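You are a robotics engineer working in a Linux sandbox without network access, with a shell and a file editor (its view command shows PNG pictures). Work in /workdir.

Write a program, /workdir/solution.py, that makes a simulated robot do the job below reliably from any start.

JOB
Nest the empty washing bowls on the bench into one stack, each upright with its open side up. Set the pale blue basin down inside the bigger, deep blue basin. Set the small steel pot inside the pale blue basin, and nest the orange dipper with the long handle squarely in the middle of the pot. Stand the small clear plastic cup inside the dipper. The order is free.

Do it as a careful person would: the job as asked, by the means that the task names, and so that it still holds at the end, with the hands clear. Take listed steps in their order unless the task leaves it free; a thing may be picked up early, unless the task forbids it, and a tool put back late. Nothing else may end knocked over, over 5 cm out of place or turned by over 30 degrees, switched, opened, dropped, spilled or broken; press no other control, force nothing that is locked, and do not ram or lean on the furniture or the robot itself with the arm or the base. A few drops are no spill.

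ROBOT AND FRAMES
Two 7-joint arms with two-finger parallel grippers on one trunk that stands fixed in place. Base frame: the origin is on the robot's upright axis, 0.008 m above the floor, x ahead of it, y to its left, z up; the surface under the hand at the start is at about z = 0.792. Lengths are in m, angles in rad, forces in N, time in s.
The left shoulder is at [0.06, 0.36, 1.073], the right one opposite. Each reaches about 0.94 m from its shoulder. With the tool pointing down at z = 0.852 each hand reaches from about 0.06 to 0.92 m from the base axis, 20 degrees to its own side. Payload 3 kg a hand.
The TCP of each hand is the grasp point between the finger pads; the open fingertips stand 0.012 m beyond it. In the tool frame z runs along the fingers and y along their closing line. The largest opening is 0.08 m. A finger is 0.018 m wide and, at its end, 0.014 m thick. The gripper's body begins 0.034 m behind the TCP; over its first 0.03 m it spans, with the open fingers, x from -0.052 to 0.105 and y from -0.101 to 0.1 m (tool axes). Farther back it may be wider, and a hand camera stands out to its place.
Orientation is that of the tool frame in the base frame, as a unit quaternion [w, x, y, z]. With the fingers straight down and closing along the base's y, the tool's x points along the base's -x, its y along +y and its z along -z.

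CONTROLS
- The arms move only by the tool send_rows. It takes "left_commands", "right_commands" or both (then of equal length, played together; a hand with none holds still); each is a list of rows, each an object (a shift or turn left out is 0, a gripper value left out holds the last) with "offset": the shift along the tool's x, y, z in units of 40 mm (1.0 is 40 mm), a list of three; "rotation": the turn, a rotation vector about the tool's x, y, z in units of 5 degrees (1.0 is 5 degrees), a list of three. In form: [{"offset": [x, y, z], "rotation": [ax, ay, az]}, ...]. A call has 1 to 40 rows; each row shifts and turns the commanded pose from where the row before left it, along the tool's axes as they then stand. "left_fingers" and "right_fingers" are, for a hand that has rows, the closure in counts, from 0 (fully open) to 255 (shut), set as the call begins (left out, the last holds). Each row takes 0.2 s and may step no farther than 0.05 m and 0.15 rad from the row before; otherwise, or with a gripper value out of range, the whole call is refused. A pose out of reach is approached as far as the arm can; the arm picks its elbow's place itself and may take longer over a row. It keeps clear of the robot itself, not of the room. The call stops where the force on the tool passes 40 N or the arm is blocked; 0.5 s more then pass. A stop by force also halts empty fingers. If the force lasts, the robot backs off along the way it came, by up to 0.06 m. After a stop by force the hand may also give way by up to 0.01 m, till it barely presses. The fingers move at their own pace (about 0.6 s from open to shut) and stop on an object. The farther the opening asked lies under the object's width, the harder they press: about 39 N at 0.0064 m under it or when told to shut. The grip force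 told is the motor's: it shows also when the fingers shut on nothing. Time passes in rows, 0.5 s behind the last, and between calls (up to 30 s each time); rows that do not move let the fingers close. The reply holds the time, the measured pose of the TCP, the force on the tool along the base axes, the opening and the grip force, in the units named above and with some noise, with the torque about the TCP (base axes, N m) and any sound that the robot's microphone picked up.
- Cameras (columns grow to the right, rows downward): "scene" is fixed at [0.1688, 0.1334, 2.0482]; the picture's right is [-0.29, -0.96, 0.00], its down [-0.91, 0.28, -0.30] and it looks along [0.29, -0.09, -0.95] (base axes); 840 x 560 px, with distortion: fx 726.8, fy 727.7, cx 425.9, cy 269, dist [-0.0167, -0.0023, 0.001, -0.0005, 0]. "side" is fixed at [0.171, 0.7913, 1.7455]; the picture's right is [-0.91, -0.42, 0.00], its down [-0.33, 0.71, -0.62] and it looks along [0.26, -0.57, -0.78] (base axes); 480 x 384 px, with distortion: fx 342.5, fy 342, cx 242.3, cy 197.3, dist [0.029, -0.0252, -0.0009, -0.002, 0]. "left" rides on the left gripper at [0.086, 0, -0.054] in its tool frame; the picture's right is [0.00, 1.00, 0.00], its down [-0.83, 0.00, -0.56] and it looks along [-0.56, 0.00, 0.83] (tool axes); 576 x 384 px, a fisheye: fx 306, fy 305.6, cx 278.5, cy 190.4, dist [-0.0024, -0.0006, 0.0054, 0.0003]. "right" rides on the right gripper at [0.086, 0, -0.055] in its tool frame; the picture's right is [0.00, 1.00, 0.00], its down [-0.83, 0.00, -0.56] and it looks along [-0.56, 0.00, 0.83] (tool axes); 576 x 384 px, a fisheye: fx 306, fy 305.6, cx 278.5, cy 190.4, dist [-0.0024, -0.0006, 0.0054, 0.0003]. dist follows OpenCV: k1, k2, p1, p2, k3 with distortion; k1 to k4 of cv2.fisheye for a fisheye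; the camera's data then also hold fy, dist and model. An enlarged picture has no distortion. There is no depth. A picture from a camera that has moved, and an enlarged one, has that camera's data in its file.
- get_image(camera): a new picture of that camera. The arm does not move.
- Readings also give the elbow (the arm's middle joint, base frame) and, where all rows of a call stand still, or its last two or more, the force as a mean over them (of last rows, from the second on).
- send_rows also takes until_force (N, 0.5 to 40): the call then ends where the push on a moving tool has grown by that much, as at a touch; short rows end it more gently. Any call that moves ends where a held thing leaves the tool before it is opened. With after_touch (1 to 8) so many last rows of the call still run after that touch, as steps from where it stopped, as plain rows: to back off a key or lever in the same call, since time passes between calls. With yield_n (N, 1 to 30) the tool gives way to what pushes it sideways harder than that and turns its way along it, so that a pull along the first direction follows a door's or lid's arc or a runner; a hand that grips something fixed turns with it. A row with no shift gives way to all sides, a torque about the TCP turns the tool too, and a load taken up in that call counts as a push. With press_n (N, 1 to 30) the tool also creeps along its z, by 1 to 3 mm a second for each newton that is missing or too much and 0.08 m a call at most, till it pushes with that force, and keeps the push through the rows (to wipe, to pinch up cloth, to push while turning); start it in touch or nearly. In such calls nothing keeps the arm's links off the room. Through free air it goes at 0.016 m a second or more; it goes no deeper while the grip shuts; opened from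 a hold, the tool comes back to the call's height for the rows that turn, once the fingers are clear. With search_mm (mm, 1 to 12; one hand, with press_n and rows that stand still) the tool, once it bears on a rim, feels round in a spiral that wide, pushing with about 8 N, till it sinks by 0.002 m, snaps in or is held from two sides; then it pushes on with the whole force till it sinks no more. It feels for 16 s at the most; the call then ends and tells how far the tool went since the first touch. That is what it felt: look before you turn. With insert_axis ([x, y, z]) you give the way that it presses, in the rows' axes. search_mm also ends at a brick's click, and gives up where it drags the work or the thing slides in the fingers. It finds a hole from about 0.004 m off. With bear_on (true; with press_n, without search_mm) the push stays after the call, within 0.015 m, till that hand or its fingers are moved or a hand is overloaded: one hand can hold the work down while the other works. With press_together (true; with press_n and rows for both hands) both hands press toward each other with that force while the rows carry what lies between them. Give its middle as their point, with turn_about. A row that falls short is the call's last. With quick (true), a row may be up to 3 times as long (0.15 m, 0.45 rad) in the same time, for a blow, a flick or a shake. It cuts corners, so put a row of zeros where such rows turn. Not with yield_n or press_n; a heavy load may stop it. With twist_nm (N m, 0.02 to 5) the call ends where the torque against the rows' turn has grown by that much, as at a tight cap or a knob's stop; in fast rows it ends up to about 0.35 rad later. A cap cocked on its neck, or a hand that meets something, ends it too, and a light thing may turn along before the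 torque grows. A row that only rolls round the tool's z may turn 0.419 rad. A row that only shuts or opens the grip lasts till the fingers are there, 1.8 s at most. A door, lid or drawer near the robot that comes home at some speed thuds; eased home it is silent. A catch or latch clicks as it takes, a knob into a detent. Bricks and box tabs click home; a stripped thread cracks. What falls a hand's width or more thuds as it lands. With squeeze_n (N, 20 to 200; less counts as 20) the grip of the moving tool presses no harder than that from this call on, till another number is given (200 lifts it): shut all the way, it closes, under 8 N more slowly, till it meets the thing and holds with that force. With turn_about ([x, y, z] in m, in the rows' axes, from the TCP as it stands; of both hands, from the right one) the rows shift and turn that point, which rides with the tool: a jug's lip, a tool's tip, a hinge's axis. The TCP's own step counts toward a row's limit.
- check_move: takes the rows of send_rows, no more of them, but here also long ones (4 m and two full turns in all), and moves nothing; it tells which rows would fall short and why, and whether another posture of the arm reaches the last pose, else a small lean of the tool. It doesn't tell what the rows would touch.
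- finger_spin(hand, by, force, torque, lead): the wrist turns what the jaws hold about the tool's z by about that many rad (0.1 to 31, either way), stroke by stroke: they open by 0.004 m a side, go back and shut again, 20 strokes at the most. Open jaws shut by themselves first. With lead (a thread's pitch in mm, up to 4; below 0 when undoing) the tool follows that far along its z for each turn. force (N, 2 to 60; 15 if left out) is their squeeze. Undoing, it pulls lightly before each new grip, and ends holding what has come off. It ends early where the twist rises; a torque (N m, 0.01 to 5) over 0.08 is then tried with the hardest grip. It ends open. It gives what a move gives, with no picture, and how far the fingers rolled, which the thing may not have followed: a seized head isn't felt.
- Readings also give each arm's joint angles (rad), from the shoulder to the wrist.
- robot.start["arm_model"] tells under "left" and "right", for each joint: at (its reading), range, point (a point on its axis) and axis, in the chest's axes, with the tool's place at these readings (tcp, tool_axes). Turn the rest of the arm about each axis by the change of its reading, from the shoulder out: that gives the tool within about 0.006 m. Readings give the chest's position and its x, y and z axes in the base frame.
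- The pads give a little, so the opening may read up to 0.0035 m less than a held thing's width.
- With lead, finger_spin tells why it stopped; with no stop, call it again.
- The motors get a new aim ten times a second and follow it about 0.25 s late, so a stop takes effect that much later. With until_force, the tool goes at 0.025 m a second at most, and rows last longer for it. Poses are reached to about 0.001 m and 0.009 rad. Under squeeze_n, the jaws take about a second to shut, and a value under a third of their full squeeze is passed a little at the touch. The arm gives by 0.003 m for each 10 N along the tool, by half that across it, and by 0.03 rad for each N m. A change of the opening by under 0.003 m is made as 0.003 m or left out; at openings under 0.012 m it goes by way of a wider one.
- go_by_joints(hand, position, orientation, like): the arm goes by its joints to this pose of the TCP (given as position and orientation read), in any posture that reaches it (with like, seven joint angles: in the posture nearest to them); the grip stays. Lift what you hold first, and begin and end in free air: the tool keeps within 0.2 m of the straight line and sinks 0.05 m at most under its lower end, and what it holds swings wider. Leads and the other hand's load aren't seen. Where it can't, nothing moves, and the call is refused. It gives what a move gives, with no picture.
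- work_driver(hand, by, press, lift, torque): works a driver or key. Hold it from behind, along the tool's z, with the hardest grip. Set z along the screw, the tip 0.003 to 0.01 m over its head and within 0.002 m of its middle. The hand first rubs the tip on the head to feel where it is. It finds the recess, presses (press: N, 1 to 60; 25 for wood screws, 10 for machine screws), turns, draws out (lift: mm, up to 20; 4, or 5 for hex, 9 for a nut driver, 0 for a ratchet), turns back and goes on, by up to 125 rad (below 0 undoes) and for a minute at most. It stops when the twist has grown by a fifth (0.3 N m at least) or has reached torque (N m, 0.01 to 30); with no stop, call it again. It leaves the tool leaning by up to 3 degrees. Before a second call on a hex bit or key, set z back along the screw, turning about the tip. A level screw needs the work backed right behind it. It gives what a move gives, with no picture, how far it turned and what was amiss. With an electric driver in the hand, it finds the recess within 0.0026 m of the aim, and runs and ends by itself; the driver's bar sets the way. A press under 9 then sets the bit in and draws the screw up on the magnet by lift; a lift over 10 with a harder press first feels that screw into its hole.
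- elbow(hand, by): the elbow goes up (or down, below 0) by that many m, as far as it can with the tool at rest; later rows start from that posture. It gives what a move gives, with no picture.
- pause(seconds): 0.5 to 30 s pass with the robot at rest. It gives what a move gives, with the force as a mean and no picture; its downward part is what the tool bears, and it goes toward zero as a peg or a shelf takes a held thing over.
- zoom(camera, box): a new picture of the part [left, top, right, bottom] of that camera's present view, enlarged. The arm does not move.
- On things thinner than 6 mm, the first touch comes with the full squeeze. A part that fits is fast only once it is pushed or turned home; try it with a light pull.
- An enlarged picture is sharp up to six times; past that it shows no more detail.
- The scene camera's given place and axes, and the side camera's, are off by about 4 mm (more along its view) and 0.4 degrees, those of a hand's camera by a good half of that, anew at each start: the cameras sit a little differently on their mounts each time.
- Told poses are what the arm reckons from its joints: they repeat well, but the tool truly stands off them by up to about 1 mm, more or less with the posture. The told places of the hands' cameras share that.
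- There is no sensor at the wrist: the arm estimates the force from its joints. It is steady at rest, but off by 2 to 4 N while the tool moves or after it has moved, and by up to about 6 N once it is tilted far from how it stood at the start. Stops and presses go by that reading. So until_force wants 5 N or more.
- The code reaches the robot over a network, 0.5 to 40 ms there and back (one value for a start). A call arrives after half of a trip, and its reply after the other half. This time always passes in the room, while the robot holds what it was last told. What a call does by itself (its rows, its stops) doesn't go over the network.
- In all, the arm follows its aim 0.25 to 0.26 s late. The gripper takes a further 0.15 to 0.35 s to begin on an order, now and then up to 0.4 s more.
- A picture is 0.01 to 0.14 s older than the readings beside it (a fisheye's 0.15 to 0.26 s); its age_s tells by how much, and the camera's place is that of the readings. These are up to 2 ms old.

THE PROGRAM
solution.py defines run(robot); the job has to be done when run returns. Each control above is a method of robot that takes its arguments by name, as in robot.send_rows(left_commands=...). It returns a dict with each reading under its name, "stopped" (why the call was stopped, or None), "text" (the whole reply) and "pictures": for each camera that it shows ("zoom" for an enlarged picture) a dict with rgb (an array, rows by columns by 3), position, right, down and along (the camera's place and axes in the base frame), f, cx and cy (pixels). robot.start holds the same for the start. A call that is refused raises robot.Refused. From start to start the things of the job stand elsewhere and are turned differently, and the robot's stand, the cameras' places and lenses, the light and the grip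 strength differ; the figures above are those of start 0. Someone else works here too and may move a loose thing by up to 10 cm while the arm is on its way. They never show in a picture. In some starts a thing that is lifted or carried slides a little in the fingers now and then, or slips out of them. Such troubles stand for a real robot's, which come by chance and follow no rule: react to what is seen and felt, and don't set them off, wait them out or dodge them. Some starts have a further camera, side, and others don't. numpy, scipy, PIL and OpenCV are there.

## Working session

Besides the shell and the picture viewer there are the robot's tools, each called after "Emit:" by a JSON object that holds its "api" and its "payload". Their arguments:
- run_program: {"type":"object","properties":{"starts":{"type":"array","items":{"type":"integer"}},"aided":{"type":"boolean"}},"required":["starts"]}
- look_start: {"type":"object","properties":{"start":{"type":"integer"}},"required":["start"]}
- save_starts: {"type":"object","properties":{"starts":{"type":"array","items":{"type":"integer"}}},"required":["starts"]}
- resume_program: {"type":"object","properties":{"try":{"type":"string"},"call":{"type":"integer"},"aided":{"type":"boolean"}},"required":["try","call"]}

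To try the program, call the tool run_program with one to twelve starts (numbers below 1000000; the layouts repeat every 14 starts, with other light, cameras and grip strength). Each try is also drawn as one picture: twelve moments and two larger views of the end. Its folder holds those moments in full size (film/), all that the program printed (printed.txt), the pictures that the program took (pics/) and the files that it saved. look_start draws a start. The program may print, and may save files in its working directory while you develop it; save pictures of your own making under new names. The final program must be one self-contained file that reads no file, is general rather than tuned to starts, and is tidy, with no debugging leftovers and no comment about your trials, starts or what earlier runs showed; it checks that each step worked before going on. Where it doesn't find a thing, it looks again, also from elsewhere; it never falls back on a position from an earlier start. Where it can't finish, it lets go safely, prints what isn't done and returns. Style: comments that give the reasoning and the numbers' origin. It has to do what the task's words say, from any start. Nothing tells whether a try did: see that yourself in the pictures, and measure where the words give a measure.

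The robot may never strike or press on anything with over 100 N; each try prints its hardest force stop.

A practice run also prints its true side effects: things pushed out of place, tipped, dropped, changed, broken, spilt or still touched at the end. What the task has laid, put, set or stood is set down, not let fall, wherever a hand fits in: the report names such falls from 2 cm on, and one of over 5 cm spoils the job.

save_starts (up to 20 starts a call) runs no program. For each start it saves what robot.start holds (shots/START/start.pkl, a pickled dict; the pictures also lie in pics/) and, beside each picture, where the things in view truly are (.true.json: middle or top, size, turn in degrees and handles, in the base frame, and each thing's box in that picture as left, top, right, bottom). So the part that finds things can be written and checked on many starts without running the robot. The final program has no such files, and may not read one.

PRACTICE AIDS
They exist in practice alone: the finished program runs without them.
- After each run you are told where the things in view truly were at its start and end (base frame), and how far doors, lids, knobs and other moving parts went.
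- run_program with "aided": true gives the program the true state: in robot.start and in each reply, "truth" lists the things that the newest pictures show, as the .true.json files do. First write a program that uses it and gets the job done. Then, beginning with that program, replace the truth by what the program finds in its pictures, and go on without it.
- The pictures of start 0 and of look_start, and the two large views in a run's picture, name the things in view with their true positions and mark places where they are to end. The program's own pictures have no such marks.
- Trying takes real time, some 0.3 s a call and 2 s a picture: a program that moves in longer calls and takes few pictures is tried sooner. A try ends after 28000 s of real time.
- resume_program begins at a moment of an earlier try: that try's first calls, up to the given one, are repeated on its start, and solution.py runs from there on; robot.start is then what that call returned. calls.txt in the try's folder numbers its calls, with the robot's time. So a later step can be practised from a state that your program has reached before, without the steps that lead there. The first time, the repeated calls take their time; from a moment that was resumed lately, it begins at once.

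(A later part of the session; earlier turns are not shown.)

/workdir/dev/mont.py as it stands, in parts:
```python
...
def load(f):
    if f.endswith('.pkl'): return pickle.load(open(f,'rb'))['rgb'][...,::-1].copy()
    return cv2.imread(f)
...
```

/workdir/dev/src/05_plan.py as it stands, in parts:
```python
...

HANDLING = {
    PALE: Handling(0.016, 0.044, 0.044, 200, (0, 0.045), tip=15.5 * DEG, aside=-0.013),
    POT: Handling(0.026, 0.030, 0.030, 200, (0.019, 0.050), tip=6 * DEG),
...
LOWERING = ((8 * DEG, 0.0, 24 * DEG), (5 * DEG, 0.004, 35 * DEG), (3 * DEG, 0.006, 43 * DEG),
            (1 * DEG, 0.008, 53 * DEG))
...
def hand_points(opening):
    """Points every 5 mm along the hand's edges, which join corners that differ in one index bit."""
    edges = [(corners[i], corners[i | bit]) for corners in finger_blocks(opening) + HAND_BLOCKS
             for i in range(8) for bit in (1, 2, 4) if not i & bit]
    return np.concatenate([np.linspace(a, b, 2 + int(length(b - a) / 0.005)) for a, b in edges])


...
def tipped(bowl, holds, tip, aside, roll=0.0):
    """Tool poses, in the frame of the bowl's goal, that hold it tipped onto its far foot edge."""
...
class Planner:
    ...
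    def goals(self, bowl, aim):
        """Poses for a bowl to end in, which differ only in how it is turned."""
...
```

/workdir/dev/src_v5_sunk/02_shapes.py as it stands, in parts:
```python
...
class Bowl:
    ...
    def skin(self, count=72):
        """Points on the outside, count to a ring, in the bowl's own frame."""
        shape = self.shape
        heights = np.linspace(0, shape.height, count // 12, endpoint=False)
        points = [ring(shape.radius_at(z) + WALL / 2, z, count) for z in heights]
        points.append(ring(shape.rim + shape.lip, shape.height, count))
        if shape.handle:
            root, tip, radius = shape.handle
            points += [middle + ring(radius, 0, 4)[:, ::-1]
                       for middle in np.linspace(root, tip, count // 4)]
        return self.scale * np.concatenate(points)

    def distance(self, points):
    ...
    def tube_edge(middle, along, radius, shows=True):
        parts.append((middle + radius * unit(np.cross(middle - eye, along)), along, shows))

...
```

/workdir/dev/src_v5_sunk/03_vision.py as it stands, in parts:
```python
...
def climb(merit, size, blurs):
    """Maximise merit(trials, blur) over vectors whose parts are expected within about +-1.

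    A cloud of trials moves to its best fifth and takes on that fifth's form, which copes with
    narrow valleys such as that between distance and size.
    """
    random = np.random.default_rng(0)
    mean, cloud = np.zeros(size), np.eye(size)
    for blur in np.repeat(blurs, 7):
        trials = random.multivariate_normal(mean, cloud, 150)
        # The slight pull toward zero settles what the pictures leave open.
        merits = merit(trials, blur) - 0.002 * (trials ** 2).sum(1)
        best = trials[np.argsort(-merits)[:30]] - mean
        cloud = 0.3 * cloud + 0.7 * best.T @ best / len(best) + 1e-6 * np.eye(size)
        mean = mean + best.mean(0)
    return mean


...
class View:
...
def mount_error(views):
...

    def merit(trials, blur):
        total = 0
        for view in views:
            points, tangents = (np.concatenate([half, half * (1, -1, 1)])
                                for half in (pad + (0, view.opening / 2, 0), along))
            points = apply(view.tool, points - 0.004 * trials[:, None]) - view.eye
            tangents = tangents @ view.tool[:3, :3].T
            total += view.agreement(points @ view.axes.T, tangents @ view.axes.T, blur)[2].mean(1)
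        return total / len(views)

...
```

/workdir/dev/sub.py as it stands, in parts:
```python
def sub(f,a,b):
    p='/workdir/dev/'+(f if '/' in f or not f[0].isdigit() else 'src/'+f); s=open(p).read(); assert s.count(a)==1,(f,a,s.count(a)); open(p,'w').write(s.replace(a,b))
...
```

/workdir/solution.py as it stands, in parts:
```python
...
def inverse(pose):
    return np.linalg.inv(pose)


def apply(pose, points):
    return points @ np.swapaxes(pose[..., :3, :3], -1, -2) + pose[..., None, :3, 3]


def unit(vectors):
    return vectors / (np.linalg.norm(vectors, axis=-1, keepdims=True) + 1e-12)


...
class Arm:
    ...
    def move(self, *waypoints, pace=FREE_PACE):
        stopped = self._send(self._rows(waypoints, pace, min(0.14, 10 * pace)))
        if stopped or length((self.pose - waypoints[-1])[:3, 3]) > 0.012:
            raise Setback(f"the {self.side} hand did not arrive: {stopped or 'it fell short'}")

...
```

```bash
cd /workdir && cat dev/src/06*.py; cat dev/wrap.py
```

```text
# ---------------------------------------------------------------------------------------------
# The job
# ---------------------------------------------------------------------------------------------

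LOOKING = DOWN @ turn(y=15 * DEG)  # the hand camera then looks nearly straight down

# Where each hand looks from (ahead, to its own side, over the bench); the second round is for
# what the first did not show.
VIEWPOINTS = (((0.45, 0.55, 0.385), (0.45, 0.15, 0.385)),
              ((0.36, 0.78, 0.32), (0.62, 0.38, 0.30), (0.36, 0.05, 0.32)))

# Each round trip winds a shoulder on a little, until the arm would lose its reach. So it always
# waits in the same posture: first joint at mid-range, elbow up. The arms mirror each other.
REST_JOINTS = [0.0, -0.7, -0.7, 2.3, 0.0, 1.3, -1.7]

MAX_STEPS = 50  # the job takes 9 when nothing goes wrong, righting a fallen cup 6 more


@dataclass(eq=False)
class Load:
    """A bowl in a hand; hold is the tool's pose in the bowl's frame."""
    arm: Arm
    shape: Shape
    hold: np.ndarray
    aims: tuple
    tries: int = 0


class Job:
    def __init__(self, robot):
        self.mishaps = (Setback, robot.Refused)
        self.arms = [Arm(robot, "left"), Arm(robot, "right")]
        self.scene = Scene()
        self.planner = Planner(self.scene, self.arms)
        self.load = None
        self.set_down = set()  # the bowls that a hand has lowered into the stack
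        self.shoved = False  # whether a mishap with the pale basin may have shifted the big one

    # Getting about. One arm works at a time, while the other waits at its side.

    def rise(self, arm):
        high = self.planner.high(arm.pose)
        if arm.pose[2, 3] < high[2, 3] - 0.01:
            arm.move(high, pace=NEAR_PACE)

    def travel(self, arm, pose):
        self.rise(arm)
        arm.move(pose)

    def park(self, arm):
        """Wait at the side, with the camera looking across the bench."""
        pose = (shift(0.36, 0.58 * arm.outward, self.scene.bench + 0.35)
                @ turn(z=-70 * DEG * arm.outward) @ DOWN @ turn(y=-25 * DEG))
        if not np.allclose(arm.pose, pose, atol=0.02):
            self.travel(arm, pose)
            arm.settle(REST_JOINTS)

    def other(self, arm):
        return self.arms[1 - self.arms.index(arm)]

    def make_way_for(self, arm):
        self.park(self.other(arm))

    # Looking

    def look_from(self, arm, poses):
        self.make_way_for(arm)
        views = []
        for pose in poses:
            self.travel(arm, pose)
            if arm.opening < 0.06:
                arm.set_jaws(WIDE_OPEN)  # shut fingers stand in the middle of the view
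            views.append(arm.look())
        if arm.mount_error.any():
            return views
        arm.mount_error = mount_error(views)
        return [View(view.picture, view.tool, view.opening, arm.mount_error) for view in views]

    def look_at(self, arm, place, sides=(-0.08, 0.08)):
        """Views from either side of a place, far enough apart to show depth and tilt."""
        away = level(place - arm.shoulder)
        facing = shift(*arm.shoulder) @ turn(z=heading(away))
        reach = np.clip(length(away), 0.35, 0.63)
        poses = facing @ shift(reach, np.array(sides)) @ LOOKING
        return self.look_from(arm, self.planner.high(poses))

    def survey(self):
        """Find every bowl, from further viewpoints if the first ones don't show it."""
        scene, views, missing = self.scene, [], ORDER
        for viewpoints in VIEWPOINTS:
            x, y, z = np.transpose(viewpoints)
            for arm in self.arms:
                views += self.look_from(arm, shift(x, arm.outward * y, scene.bench + z) @ LOOKING)
            # What was lost is most likely near where it was lost; the rest may stand anywhere.
            for means in ((self.confirm, self.look_for, scene.find) if scene.first_seen
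                          else (scene.find, self.look_for)):
                missing = [shape for shape in missing if not means(shape, views)]
            if not missing:
                return

    def confirm(self, shape, views):
        """Whether a bowl still is about where it was. If it isn't, it counts as lost."""
        scene = self.scene
        # Under the dipper the pot is hidden, and the dipper's outline would pass for the pot's.
        hidden = (shape is POT and POT in self.set_down
                  and (DIPPER not in scene.bowls or self.is_in_big(DIPPER)))
        if shape in scene.bowls and not hidden and not scene.track(shape, views):
            scene.lose(shape)
        return shape in scene.bowls

    def look_for(self, shape, views):
        """Look closely where a bowl was last seen, then where it seems to lie.

        Gives whether it is found. Among so many poses, chance fits come up to the fair mark.
        """
        if shape not in self.scene.last_seen:
            return False
        bowl = self.scene.last_seen[shape]
        for _ in range(3):
            place = bowl.middle
            views = views + self.look_at(self.planner.nearest_arm(place), place, (-0.12, 0, 0.12))
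            bowl = self.scene.search_fallen(shape, views)
            if length(level(bowl.middle - place)) < 0.1:
                break
        found = bowl.match > (FAIR + GOOD) / 2
        if found:
            self.scene.accept(bowl)
        return found

    def look_at_load(self):
        """Measure how the bowl hangs in the fingers; gives the views and whether it has slid."""
        scene, load = self.scene, self.load
        guess = replace(scene.bowls[load.shape], pose=load.arm.pose @ inverse(load.hold))
        scene.bowls[load.shape] = guess
        if not load.arm.holds_something():
            self.load = None
            scene.lose(load.shape)
            raise Setback(f"the {load.shape.name} is not in the fingers")
        tool, views = load.arm.pose, [load.arm.look()]
        if load.shape is PALE:  # it overfills its own hand's picture and hides the big basin
            views.append(self.other(load.arm).look())
        matcher = Matcher(load.shape, views, scene.others(load.shape))
        # Between the pads it can shift and turn a little, but hardly move along the closing line.
        spread = np.array([0.002, 0.0005, 0.003, 0.05, 0.05, 0.06, 0])
        bowl = matcher.refine(guess, spread, COARSE, tool)
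        if bowl.match < FAIR:
            bowl = matcher.refine(guess, 4 * spread, (20, *COARSE), tool)
        if bowl.match < FAIR:
            load.aims = (STAND, LAY)  # not knowing how it hangs, take it anew
            return views, True
        scene.bowls[load.shape] = bowl
        load.hold = inverse(bowl.pose) @ tool
        return views, bowl.pose[:3, 2] @ guess.pose[:3, 2] < np.cos(8 * DEG)

    # Picking and putting

    def pick(self, shape, aims):
        """Take a bowl in a grip that also serves its aim; gives False if there is none."""
        high, bowl = self.planner.high, self.scene.bowls[shape]
        grips = clasps(bowl) if shape is CUP else pinches(bowl)
        for arm, hold, pick, put in self.planner.ways_to_pick(bowl, grips, aims):
            self.make_way_for(arm)
            if arm.reaches(high(pick @ HOVER), pick, high(pick), high(put), put):
                break
        else:
            return False
        self.reach_for(arm, shape, inverse(bowl.pose) @ pick)
        self.set_down.discard(shape)
        self.load = Load(arm, shape, hold, aims)
        self.grip()
        arm.move(shift(*self.way_out(self.scene.bowls[shape])) @ arm.pose, pace=NEAR_PACE)
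        return True

    def reach_for(self, arm, shape, grip):
        """Bring the open jaws to a grip, measuring the bowl anew on the way."""
        bowls = self.scene.bowls
        planned = bowls[shape].pose @ grip
        arm.set_jaws(HANDLING[shape].gap)
        self.travel(arm, self.planner.high(planned @ HOVER))
        views = []
        for _ in ("from high up", "from close by"):
            views.append(arm.look())
            self.scene.track(shape, views)
            pose = bowls[shape].pose @ grip
            if length((pose - planned)[:3, 3]) > 0.015:
                raise Setback(f"the {shape.name} has been moved")
            arm.move(pose @ HOVER, pace=NEAR_PACE)
        if not self.scene.shows(shape, views[-1]):  # it may have been moved between the views
            raise Setback(f"the {shape.name} is not where it was")
        if arm.feel(pose) and length((pose - arm.pose)[:3, 3]) > SLACK:
            arm.move(pose @ HOVER, pace=NEAR_PACE)
            raise Setback(f"the hand met something on its way to the {shape.name}")

    def grip(self):
        arm, bowl = self.load.arm, self.scene.bowls[self.load.shape]
        how = HANDLING[bowl.shape]
        arm.set_jaws(0, how.squeeze)
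        # Jaws that stay wider than the wall is thick sit on a crease between its flat sides, where
        # the wide basin's weight can twist it out. The middle of a side is about 7 degrees on.
        if bowl.shape is PALE and is_upright(bowl) and arm.opening > 1.1 * WALL:
            arm.set_jaws(how.gap)
            arm.feel(bowl.pose @ turn(z=7 * DEG) @ inverse(bowl.pose) @ arm.pose)
            arm.set_jaws(0, how.squeeze)
        if arm.holds_something():
            self.scene.last_seen.pop(bowl.shape, None)

    def way_out(self, bowl):
        """The first short lift, which also draws a bowl out from under the big basin's rim."""
        big = self.scene.bowls[BIG]
        if self.is_in_big(bowl.shape):
            return 0.03 * UP
        nearest = length(level(apply(bowl.pose, bowl.skin()) - big.place)).min()
        overlap = big.scale * (BIG.rim + BIG.lip) + 0.012 - nearest
        return 0.03 * UP + max(overlap, 0) * unit(level(bowl.middle - big.place))

    def carry(self, end):
        """Take the load to above the end pose, no higher than it takes to clear every rim.

        It passes 6 cm over the bench and 3.5 cm over a bowl, and climbs on a ramp before one.
        """
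        scene, load = self.scene, self.load
        poses = np.array([load.arm.pose] + load.arm.line(load.arm.pose, end))
        points = apply(poses, np.concatenate([apply(inverse(load.hold), scene.bowls[load.shape].skin()),
                                              hand_points(load.arm.opening)]))
        ground = scene.bench + 0.06
        for other in scene.others(load.shape):
            skin = apply(other.pose, other.skin())
            beside = length(level(points - other.middle)) - length(level(skin - other.middle)).max()
            ground = np.maximum(ground, skin[:, 2].max() + 0.035 - 1.5 * np.maximum(beside - 0.04, 0))
        poses = shift(z=(ground - points[..., 2]).max(1)) @ poses
        if load.shape is not PALE:
            load.arm.move(*poses)  # the robot stops by itself if the load is lost
            return
        # A sliding basin catches by its thick rim and would sweep the big one off its place,
        # so the jaws are read after every step of the way.
        for pose in poses:
            opening = load.arm.opening
            load.arm.move(pose)
            if load.arm.opening > opening + 0.004:
                if load.arm.opening > 1.8 * PALE.lip:
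                    self.let_go()  # held by the round rim alone, it swings as on a hinge
                raise Setback(f"the {PALE.name} has slid in the fingers")

    def put(self):
        """Set the load into the stack or, if it can't go there as it is held, on the bench."""
        scene, planner, load = self.scene, self.planner, self.load
        arm, shape, how = load.arm, load.shape, HANDLING[load.shape]
        load.tries += 1
        if load.tries > 3:
            load.aims = (STAND, LAY)
        self.look_at_load()
        for aim, goal, end in planner.ways_to_put(arm, scene.bowls[shape], load.hold, load.aims):
            if load.tries < 6 and arm.reaches(planner.high(arm.pose), planner.high(end), end):
                break
        else:
            self.let_go()
            raise Setback(f"no place for the {shape.name} is within reach")
        self.carry(planner.goals(scene.bowls[shape], aim)[goal] @ load.hold)

        # One picture shows both the load and the bowl beneath, so the camera's errors cancel.
        # The dipper has only millimetres of play, so it gets a second look just above the pot.
        halts = [POT.height + 0.01] * 2 if shape is DIPPER else [0.016]
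        for looks_before, halt in enumerate(halts):
            views, slid = self.look_at_load()
            if aim == NEST and slid:
                raise Setback(f"the {shape.name} has slid in the fingers")
            if aim == NEST and not scene.track(beneath(shape), views) and not looks_before:
                raise Setback(f"the {beneath(shape).name} is not in sight")
            end = planner.tools(scene.bowls[shape], load.hold[None], aim)[goal, 0]
            arm.move(shift(z=halt) @ end, pace=NEAR_PACE)

        # The cameras tell the height to some 4 mm, so the last bit goes by touch.
        arm.feel(shift(z=-0.008) @ end)
        if not arm.holds_something() or aim == NEST and arm.pose[2, 3] > end[2, 3] + 0.012:
            raise Setback(f"the {shape.name} did not get down to its place")
        bowl = replace(scene.bowls[shape], pose=planner.goals(scene.bowls[shape], aim)[goal], match=0)
        if aim == NEST and shape is PALE:
            arm.set_jaws(0, 20)  # lightly, so that the rim can turn between the pads
            arm.move(*(bowl.pose @ tipped(bowl, load.hold, *stage) for stage in LOWERING), pace=0.006)
        arm.release(how.stack_gap if aim == NEST else how.gap)
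        self.load, scene.bowls[shape] = None, bowl
        if aim == NEST:
            self.set_down.add(shape)
        else:
            arm.move(arm.pose @ HOVER, pace=NEAR_PACE)
        self.check_put(arm, bowl, aim)

    def check_put(self, arm, bowl, aim):
        """Measure where the bowl has come to stand, and those in the stack beneath it."""
        views = self.look_at(arm, bowl.middle)
        for shape in ORDER[:ORDER.index(bowl.shape) + 1] if aim == NEST else [bowl.shape]:
            if not self.confirm(shape, views):
                raise Setback(f"the {shape.name} is not where it was put")

    def let_go(self):
        """Lower the load where it is, until it touches, and open the jaws."""
        load, self.load = self.load, None
        self.scene.lose(load.shape)
        # Pressed on its rim, the light basin would tip up before the touch is felt.
        lowest = PALE.height if load.shape is PALE else 0.015
        load.arm.feel(at_height(load.arm.pose, self.scene.bench + lowest))
        load.arm.release(HANDLING[load.shape].gap)

    def draw_back(self):
        """Slide the big basin back to its place, with the shut fingers hooked behind its rim."""
        self.shoved, big = False, self.scene.bowls[BIG]
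        way = level(self.scene.first_seen[BIG].place - big.place)
        # The fingertips go 2 cm under the rim, which then meets a finger where it is 26 mm thick.
        hook = big.place + big.scale * ((BIG.rim - BIG.lip - 0.026) * unit(way)
                                        + (BIG.height - 0.008) * UP)
        start, end = shift(*hook - 0.01 * unit(way)) @ DOWN, shift(*hook + way) @ DOWN
        arm, above = self.planner.nearest_arm(end[:3, 3]), self.planner.high(start)
        if length(way) > 0.03 and arm.reaches(above, start, end):
            self.make_way_for(arm)
            self.travel(arm, above)
            arm.set_jaws(0)
            if not arm.feel(start):
                arm.move(end, pace=TOUCH_PACE)
            self.survey()

    # Deciding

    def is_in_big(self, shape):
        bowls = self.scene.bowls
        if shape not in bowls:
            return False
        x, y, z = bowls[BIG].local(bowls[shape].middle[None])[0]
        return np.hypot(x, y) < BIG.radius_at(z)

    def is_nested(self, shape):
        bowl, under = (self.scene.bowls.get(each) for each in (shape, beneath(shape)))
        if bowl is None or under is None:
            return False
        offset, (least, most) = bowl.place - under.place, HANDLING[shape].offsets
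        return (is_upright(bowl) and offset[2] < FLOOR + 0.015
                and least <= length(level(offset)) <= most)

    def undone(self):
        """The lowest bowl that is not yet in its place, and all that belong above it."""
        return list(itertools.dropwhile(
            lambda shape: shape in self.set_down and self.is_nested(shape), ORDER[1:]))

    def pick_next(self):
        """Pick what brings the stack on; gives False if nothing does."""
        undone = self.undone()
        if not undone or not {BIG, undone[0]} <= self.scene.bowls.keys():
            return False
        if self.shoved and PALE not in undone:
            self.draw_back()
            return True
        # What has fallen into the stack comes out first. Where the hand can't get at it, the
        # stack is taken down from the top until it can.
        inside = [shape for shape in (CUP, DIPPER, POT) if self.is_in_big(shape)]
        strays = set(inside) & set(undone)
        for shape in inside if strays else undone[:1]:
            is_next = shape is undone[0] and strays <= {shape}
            if self.pick(shape, (NEST, STAND, LAY) if is_next else (STAND, LAY)):
                return True
            if is_next and self.is_nested(shape):
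                print(f"The {shape.name} has slipped into its place, where no hand can take it again.")
                self.set_down.add(shape)
                return True
        return False

    def work(self):
        unsure = True
        for _ in range(MAX_STEPS):
            carried = self.load and self.load.shape
            try:
                if carried:
                    self.put()
                elif unsure:
                    self.survey()
                    unsure = False
                elif not self.pick_next():
                    return
            except self.mishaps as mishap:
                print(f"Looking again: {mishap}")
                unsure = True
                self.shoved |= carried is PALE

    def withdraw(self):
        """Leave both hands empty and clear of the work."""
        for arm in self.arms:
            try:
                if self.load and self.load.arm is arm:
                    self.let_go()
                self.park(arm)
            except self.mishaps as mishap:
                print(f"Not done: the {arm.side} hand is not clear: {mishap}")


def run(robot):
    job = Job(robot)
    job.work()
    job.withdraw()
    for shape in job.undone():
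        print(f"Not done: the {shape.name} is not nested in the {beneath(shape).name}.")


# ---- development wrapper: logs against the truth, saves the views ----
import pickle, time, contextlib, traceback, sys
def tilt_of(pose): return np.arccos(np.clip(pose[2, 2], -1, 1))
_N={BIG:'big blue basin',PALE:'pale blue basin',POT:'steel pot',DIPPER:'orange water dipper',CUP:'clear dosing cup'}
class _Spy:
    def __init__(s,r):
        s.r=r; s.Refused=r.Refused; s.T={}; s.n=0; s.state=None; s.start=s.note(r.start)
    def note(s,o):
        for t in o.get('truth') or []: s.T[t['name']]=t
        if 'left_position' in o: s.state={k:v for k,v in o.items() if k not in('pictures','truth','text','arm_model')}
        return o
    def send_rows(s,**k):
        s.n+=1; o=s.note(s.r.send_rows(**k)); h='left' if 'left_commands' in k else 'right'
        print(f"#{s.n} t{o['clock']} {h[0]} n{len(k[h+'_commands'])}",{a:b for a,b in k.items() if 'commands' not in a} or '',np.round(o[h+'_position'],3),'F',o[h+'_wrist_force'],'op',o[h+'_opening'],o[h+'_grasp_force'],('STOP '+o['stopped'][:110]) if o['stopped'] else '','J',np.round(o[h+'_joint angles'][:3],1))
        return o
    def check_move(s,**k):
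        s.n+=1; o=s.note(s.r.check_move(**k)); print(f'#{s.n} check',o['text'][:200]); return o
    def get_image(s,camera):
        s.n+=1; o=s.note(s.r.get_image(camera=camera))
        p=dict(o['pictures'][camera]); p.pop('rgb')
        pickle.dump(dict(p,truth=dict(s.T),state=s.state,camera=camera,n=s.n),open(f'v{s.n:03d}.pkl','wb')); print(f'#{s.n} pic',camera); return o
    def __getattr__(s,name):
        def f(**k):
            s.n+=1; o=s.note(getattr(s.r,name)(**k)); name=='pause' or print(f'#{s.n}',name,o[k['hand']+'_joint angles']); return o
        return f
def _err(b):
    if b is None: return 'none'
    t=_spy.T.get(_N[b.shape]); s=f"{b.shape.name[:6]} at {np.round(b.place,3)} tilt {tilt_of(b.pose)/DEG:.1f} s {b.scale:.3f} m {b.match:.2f}"
    if t:
        c=apply(b.pose,np.array([[0.053 if b.shape.handle else 0,0,t['size'][2]/2]]))[0]
        s+=f" | err {np.round((c-t['centre'])*1000,1)} truetilt {t['tilt']}"
    return s
def _hook(cls,name,show):
    f=getattr(cls,name)
    def g(self,*a,**k):
        t0=time.process_time()
        try: r=f(self,*a,**k)
        except Setback as e: print('   ',name,'SETBACK',e); raise
        print('   ',name,show(self,r,*a),f'({time.process_time()-t0:.1f}s)'); return r
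    setattr(cls,name,g)
_hook(Scene,'find',lambda s,r,sh,*a:_err(s.bowls.get(sh))+f' bench {s.bench:.4f}')
_hook(Scene,'track',lambda s,r,sh,*a:_err(s.bowls.get(sh))+('' if r else ' UNSEEN'))
_hook(Scene,'shows',lambda s,r,sh,v:f'{sh.name} {Matcher(sh,[v],s.others(sh)).rate(s.bowls[sh].pose[None],s.bowls[sh].scale,3)[0]:.2f}')
_hook(Matcher,'search',lambda s,r,*a:'   '+_err(r))
_hook(Job,'look_at_load',lambda s,r,*a:_err(s.scene.bowls[s.load.shape])+f' tcp r,z {np.hypot(*s.load.hold[:2,3]):.4f} {s.load.hold[2,3]:.4f}')
_hook(Scene,'search_fallen',lambda s,r,sh,*a:_err(r))
_reach0=Job.reach_for
def _reach(self,arm,shape,grip):
    b=self.scene.bowls[shape]; P=b.pose@grip
    print(f"    PICK {shape.name} {arm.side} az {heading(P[:3,3]-b.place)/DEG:.0f} z {np.round(P[:3,2],2)} x {np.round(P[:3,0],2)} rel {np.round(grip[:3,2],2)}")
    return _reach0(self,arm,shape,grip)
Job.reach_for=_reach
_cp0=Job.check_put
def _cp(self,arm,bowl,aim):
    print(('Looking ' if aim!=NEST else '    ')+'PUT',bowl.shape.name,aim); return _cp0(self,arm,bowl,aim)
Job.check_put=_cp
_lal0=Job.look_at_load; _PEND=[]
def _lal(self):
    sh=self.load.shape
    try: return _lal0(self)
    except Setback: _PEND.append(sh); raise
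Job.look_at_load=_lal
_survey0=Job.survey
def _survey(self):
    _survey0(self)
    while _PEND:
        sh=_PEND.pop(); t=_spy.T.get(_N[sh]); b=_spy.T.get(_N[BIG]); f=self.scene.bowls.get(sh)
        if t: print(f"Looking #{_spy.n} FELL {sh.name.split()[-1]} tilt {t['tilt']} r {np.hypot(*np.subtract(t['centre'],b['centre'])[:2]):.2f} up {t['centre'][2]-b['foot_top_z'][0]:.2f}", f"m {f.match:.2f} "+_err(f).split('|')[1].split('true')[0] if f else 'UNSEEN')
        else: print(f"Looking #{_spy.n} FELL",_err(f))
Job.survey=_survey
_run=run
def run(robot):
    global _spy
    np.set_printoptions(suppress=True)
    _spy=_Spy(robot)
    with open('log.txt','w') as f, contextlib.redirect_stdout(f):
        try: _run(_spy)
        except Exception: traceback.print_exc(file=f); print('Not done: CRASH')
    L=[l.strip().replace('Looking again: the ','').replace('Looking ','').replace('hand did not arrive: stopped in row','')[:100].split('; the commanded')[0] for l in open('log.txt') if l.startswith(('Looking','Not done')) and 'forced' not in l and not('_RIM' in globals() and 'pale blue basin is not nested' not in l and 'Not done' in l) and 'not in the fingers' not in l and 'left the tool' not in l]
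    print(' | '.join(L if len(L)<16 else L[:12]+['...']+L[-3:]))
```

```bash
cd /workdir && cp -r dev/src dev/src_v6 && awk 'length>100{print FILENAME": "FNR": "$0}' dev/src/*.py; cat dev/sub.py; cat dev/drop.py; cat dev/rim.py; grep -n -i "start\b\|trial\|run\b\|earlier" dev/src/*.py | grep "#\|\"\"\""
```

```text
dev/src/02_shapes.py: 163:             tube_edge(np.linspace(root, tip, count // 3 + 1)[1:], unit(np.subtract(tip, root)), side)
dev/src/03_vision.py: 57:         return angle * np.polyval([*self.picture["dist"][::-1], 1], angle * angle).astype(angle.dtype)
dev/src/06_job.py: 223:         points = apply(poses, np.concatenate([apply(inverse(load.hold), scene.bowls[load.shape].skin()),
dev/src/06_job.py: 229:             ground = np.maximum(ground, skin[:, 2].max() + 0.035 - 1.5 * np.maximum(beside - 0.04, 0))
dev/src/06_job.py: 276:         bowl = replace(scene.bowls[shape], pose=planner.goals(scene.bowls[shape], aim)[goal], match=0)
dev/src/06_job.py: 279:             arm.move(*(bowl.pose @ tipped(bowl, load.hold, *stage) for stage in LOWERING), pace=0.006)
dev/src/06_job.py: 360:                 print(f"The {shape.name} has slipped into its place, where no hand can take it again.")
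def sub(f,a,b):
    p='/workdir/dev/'+(f if '/' in f or not f[0].isdigit() else 'src/'+f); s=open(p).read(); assert s.count(a)==1,(f,a,s.count(a)); open(p,'w').write(s.replace(a,b))
def cut(f,a,z,b):
    "replace from marker a up to (not including) marker z (None: the end)"
    p='/workdir/dev/'+(f if '/' in f or not f[0].isdigit() else 'src/'+f); s=open(p).read(); assert s.count(a)==1,(f,a,s.count(a)); i=s.index(a); j=s.index(z,i+1) if z else len(s); open(p,'w').write(s[:i]+b+s[j:])


# ---- development only: imitates slips at random rows while chosen things are carried ----
import zlib
MAX_STEPS=90
_DROP=dict(left={PALE:1},pending=None)
_send0=Arm._send; _init0=Job.__init__
def _init(self,robot):
    _init0(self,robot); _DROP['g']=np.random.default_rng(zlib.crc32(robot.start['pictures']['left']['rgb'].tobytes()))
Job.__init__=_init
_carry0=Job.carry
def _carry(self,end):
    sh=self.load.shape
    if _DROP['left'].get(sh) and length(level(end[:3,3]-self.scene.bowls[BIG].place))<0.2:
        _DROP['left'][sh]-=1; _DROP['armed']=_DROP['g'].uniform(0.8,1.15); _DROP['shape']=sh
    _carry0(self,end)
Job.carry=_carry
def _send(self,rows,**k):
    if _DROP.get('armed') is None: return _send0(self,rows,**k)
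    if _DROP['armed']>1: _DROP['armed']=(_DROP['armed']-1)*6; return _send0(self,rows,**k)
    n=max(0,int(_DROP['armed']*(len(rows)-3))); _DROP['armed']=None
    if n: _send0(self,rows[:n],**k)
    _send0(self,rows[n:n+4],squeeze_n=200,**{self.side+'_fingers':round(255*(1-min(0.08,self.opening+(0.024 if _DROP['shape'] is PALE else 0.013))/0.08))})
    self.set_jaws(0)
    return 'forced'
Arm._send=_send


# ---- development only: lets the pale basin slide to its rim at a random point of the carry ----
import zlib
_RIM={}
_init1=Job.__init__
def _init(self,robot):
    _init1(self,robot); _RIM['k']=int(np.random.default_rng(zlib.crc32(robot.start['pictures']['left']['rgb'].tobytes())).integers(3,10))
Job.__init__=_init
_carry1=Job.carry; _move1=Arm.move
def _carry(self,end):
    _RIM['on']=self.load.shape is PALE
    try: _carry1(self,end)
    finally: _RIM['on']=False
Job.carry=_carry
def _move(self,*w,**k):
    if _RIM.get('on'):
        _RIM['k']-=1
        if _RIM['k']==-1:
            print('Looking forced', self.pose[:3,3]); _RIM['on']=False; _move1(self,*w,**k)
            for op in (.0135,.015,.0165,.018,.0195,.021):
                self._send([{'offset':[0,0,-.8]},{'offset':[0,0,.8]}]*2,**{self.side+'_fingers':round(255*(1-op/.08))},quick=True)
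                self._send([{}]*2,**{self.side+'_fingers':255})
                if not .002<self.opening<.0126: break
            return
    _move1(self,*w,**k)
Arm.move=_move
ORDER_STOP=Job.pick
def _pick(self,shape,aims):
    return shape is PALE and ORDER_STOP(self,shape,aims)
Job.pick=_pick
dev/src/03_vision.py:19:    """Maximise merit(trials, blur) over vectors whose parts are expected within about +-1.
dev/src/03_vision.py:172:# Edges are spread over ever fewer pixels as a fit closes in. A coarse start draws a fit in from
```

```bash
cd /workdir/dev && cat > /tmp/e1.py <<'EOF'
from sub import *
sub('02_shapes.py','''        root, tip, radius = shape.handle
        for side in (-radius, radius):
            tube_edge(np.linspace(root, tip, count // 3 + 1)[1:], unit(np.subtract(tip, root)), side)
''','''        root, tip, radius = shape.handle
        middles = np.linspace(root, tip, count // 3 + 1)[1:]
        for side in (-radius, radius):
            tube_edge(middles, unit(np.subtract(tip, root)), side)
''')
sub('03_vision.py','''        return angle * np.polyval([*self.picture["dist"][::-1], 1], angle * angle).astype(angle.dtype)
''','''        gain = np.polyval([*self.picture["dist"][::-1], 1], angle * angle)
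        return angle * gain.astype(angle.dtype)
''')
sub('03_vision.py','''    """Maximise merit(trials, blur) over vectors whose parts are expected within about +-1.

    A cloud of trials moves to its best fifth''','''    """Maximise merit(samples, blur) over vectors whose parts are expected within about +-1.

    A cloud of samples moves to its best fifth''')
sub('03_vision.py','''        trials = random.multivariate_normal(mean, cloud, 150)
        # The slight pull toward zero settles what the pictures leave open.
        merits = merit(trials, blur) - 0.002 * (trials ** 2).sum(1)
        best = trials[np.argsort(-merits)[:30]] - mean
''','''        samples = random.multivariate_normal(mean, cloud, 150)
        # The slight pull toward zero settles what the pictures leave open.
        merits = merit(samples, blur) - 0.002 * (samples ** 2).sum(1)
        best = samples[np.argsort(-merits)[:30]] - mean
''')
sub('03_vision.py','    def merit(trials, blur):','    def merit(samples, blur):')
sub('03_vision.py','0.004 * trials[:, None]','0.004 * samples[:, None]')
sub('06_job.py','''        points = apply(poses, np.concatenate([apply(inverse(load.hold), scene.bowls[load.shape].skin()),
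                                              hand_points(load.arm.opening)]))
''','''        held = apply(inverse(load.hold), scene.bowls[load.shape].skin())
        points = apply(poses, np.concatenate([held, hand_points(load.arm.opening)]))
''')
sub('06_job.py','''            ground = np.maximum(ground, skin[:, 2].max() + 0.035 - 1.5 * np.maximum(beside - 0.04, 0))
''','''            ramp = skin[:, 2].max() + 0.035 - 1.5 * np.maximum(beside - 0.04, 0)
            ground = np.maximum(ground, ramp)
''')
sub('06_job.py','''        bowl = replace(scene.bowls[shape], pose=planner.goals(scene.bowls[shape], aim)[goal], match=0)
''','''        bowl = scene.bowls[shape]
        bowl = replace(bowl, pose=planner.goals(bowl, aim)[goal], match=0)
''')
sub('06_job.py','''            arm.move(*(bowl.pose @ tipped(bowl, load.hold, *stage) for stage in LOWERING), pace=0.006)
''','''            stages = [bowl.pose @ tipped(bowl, load.hold, *stage) for stage in LOWERING]
            arm.move(*stages, pace=0.006)
''')
sub('06_job.py','''print(f"The {shape.name} has slipped into its place, where no hand can take it again.")''','''print(f"The {shape.name} has slipped into its place; no hand fits in to reseat it.")''')
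sub('05_plan.py','''HANDLING = {
''','''# Deep grips slip least, so each is as deep as there is room for: the gripper's body has to stay
# over the pot's rim, the finger outside the dipper over the pot's rim, too, and the fingers round
# the cup must not wedge in the dipper. On the pale basin the pads sit just under the rolled rim.
HANDLING = {
''')
EOF
python /tmp/e1.py 2>&1 || (cp /tmp/e1.py e1.py && python e1.py); cd /workdir && dev/build.sh && awk 'length>100' solution.py; python -m pyflakes solution.py 2>&1 | head; grep -n "ORDER_STOP\|_spy\|open(" solution.py
```

```text
Traceback (most recent call last):
  File "/tmp/e1.py", line 1, in <module>
    from sub import *
ModuleNotFoundError: No module named 'sub'
python3.13: No module named pyflakes
```

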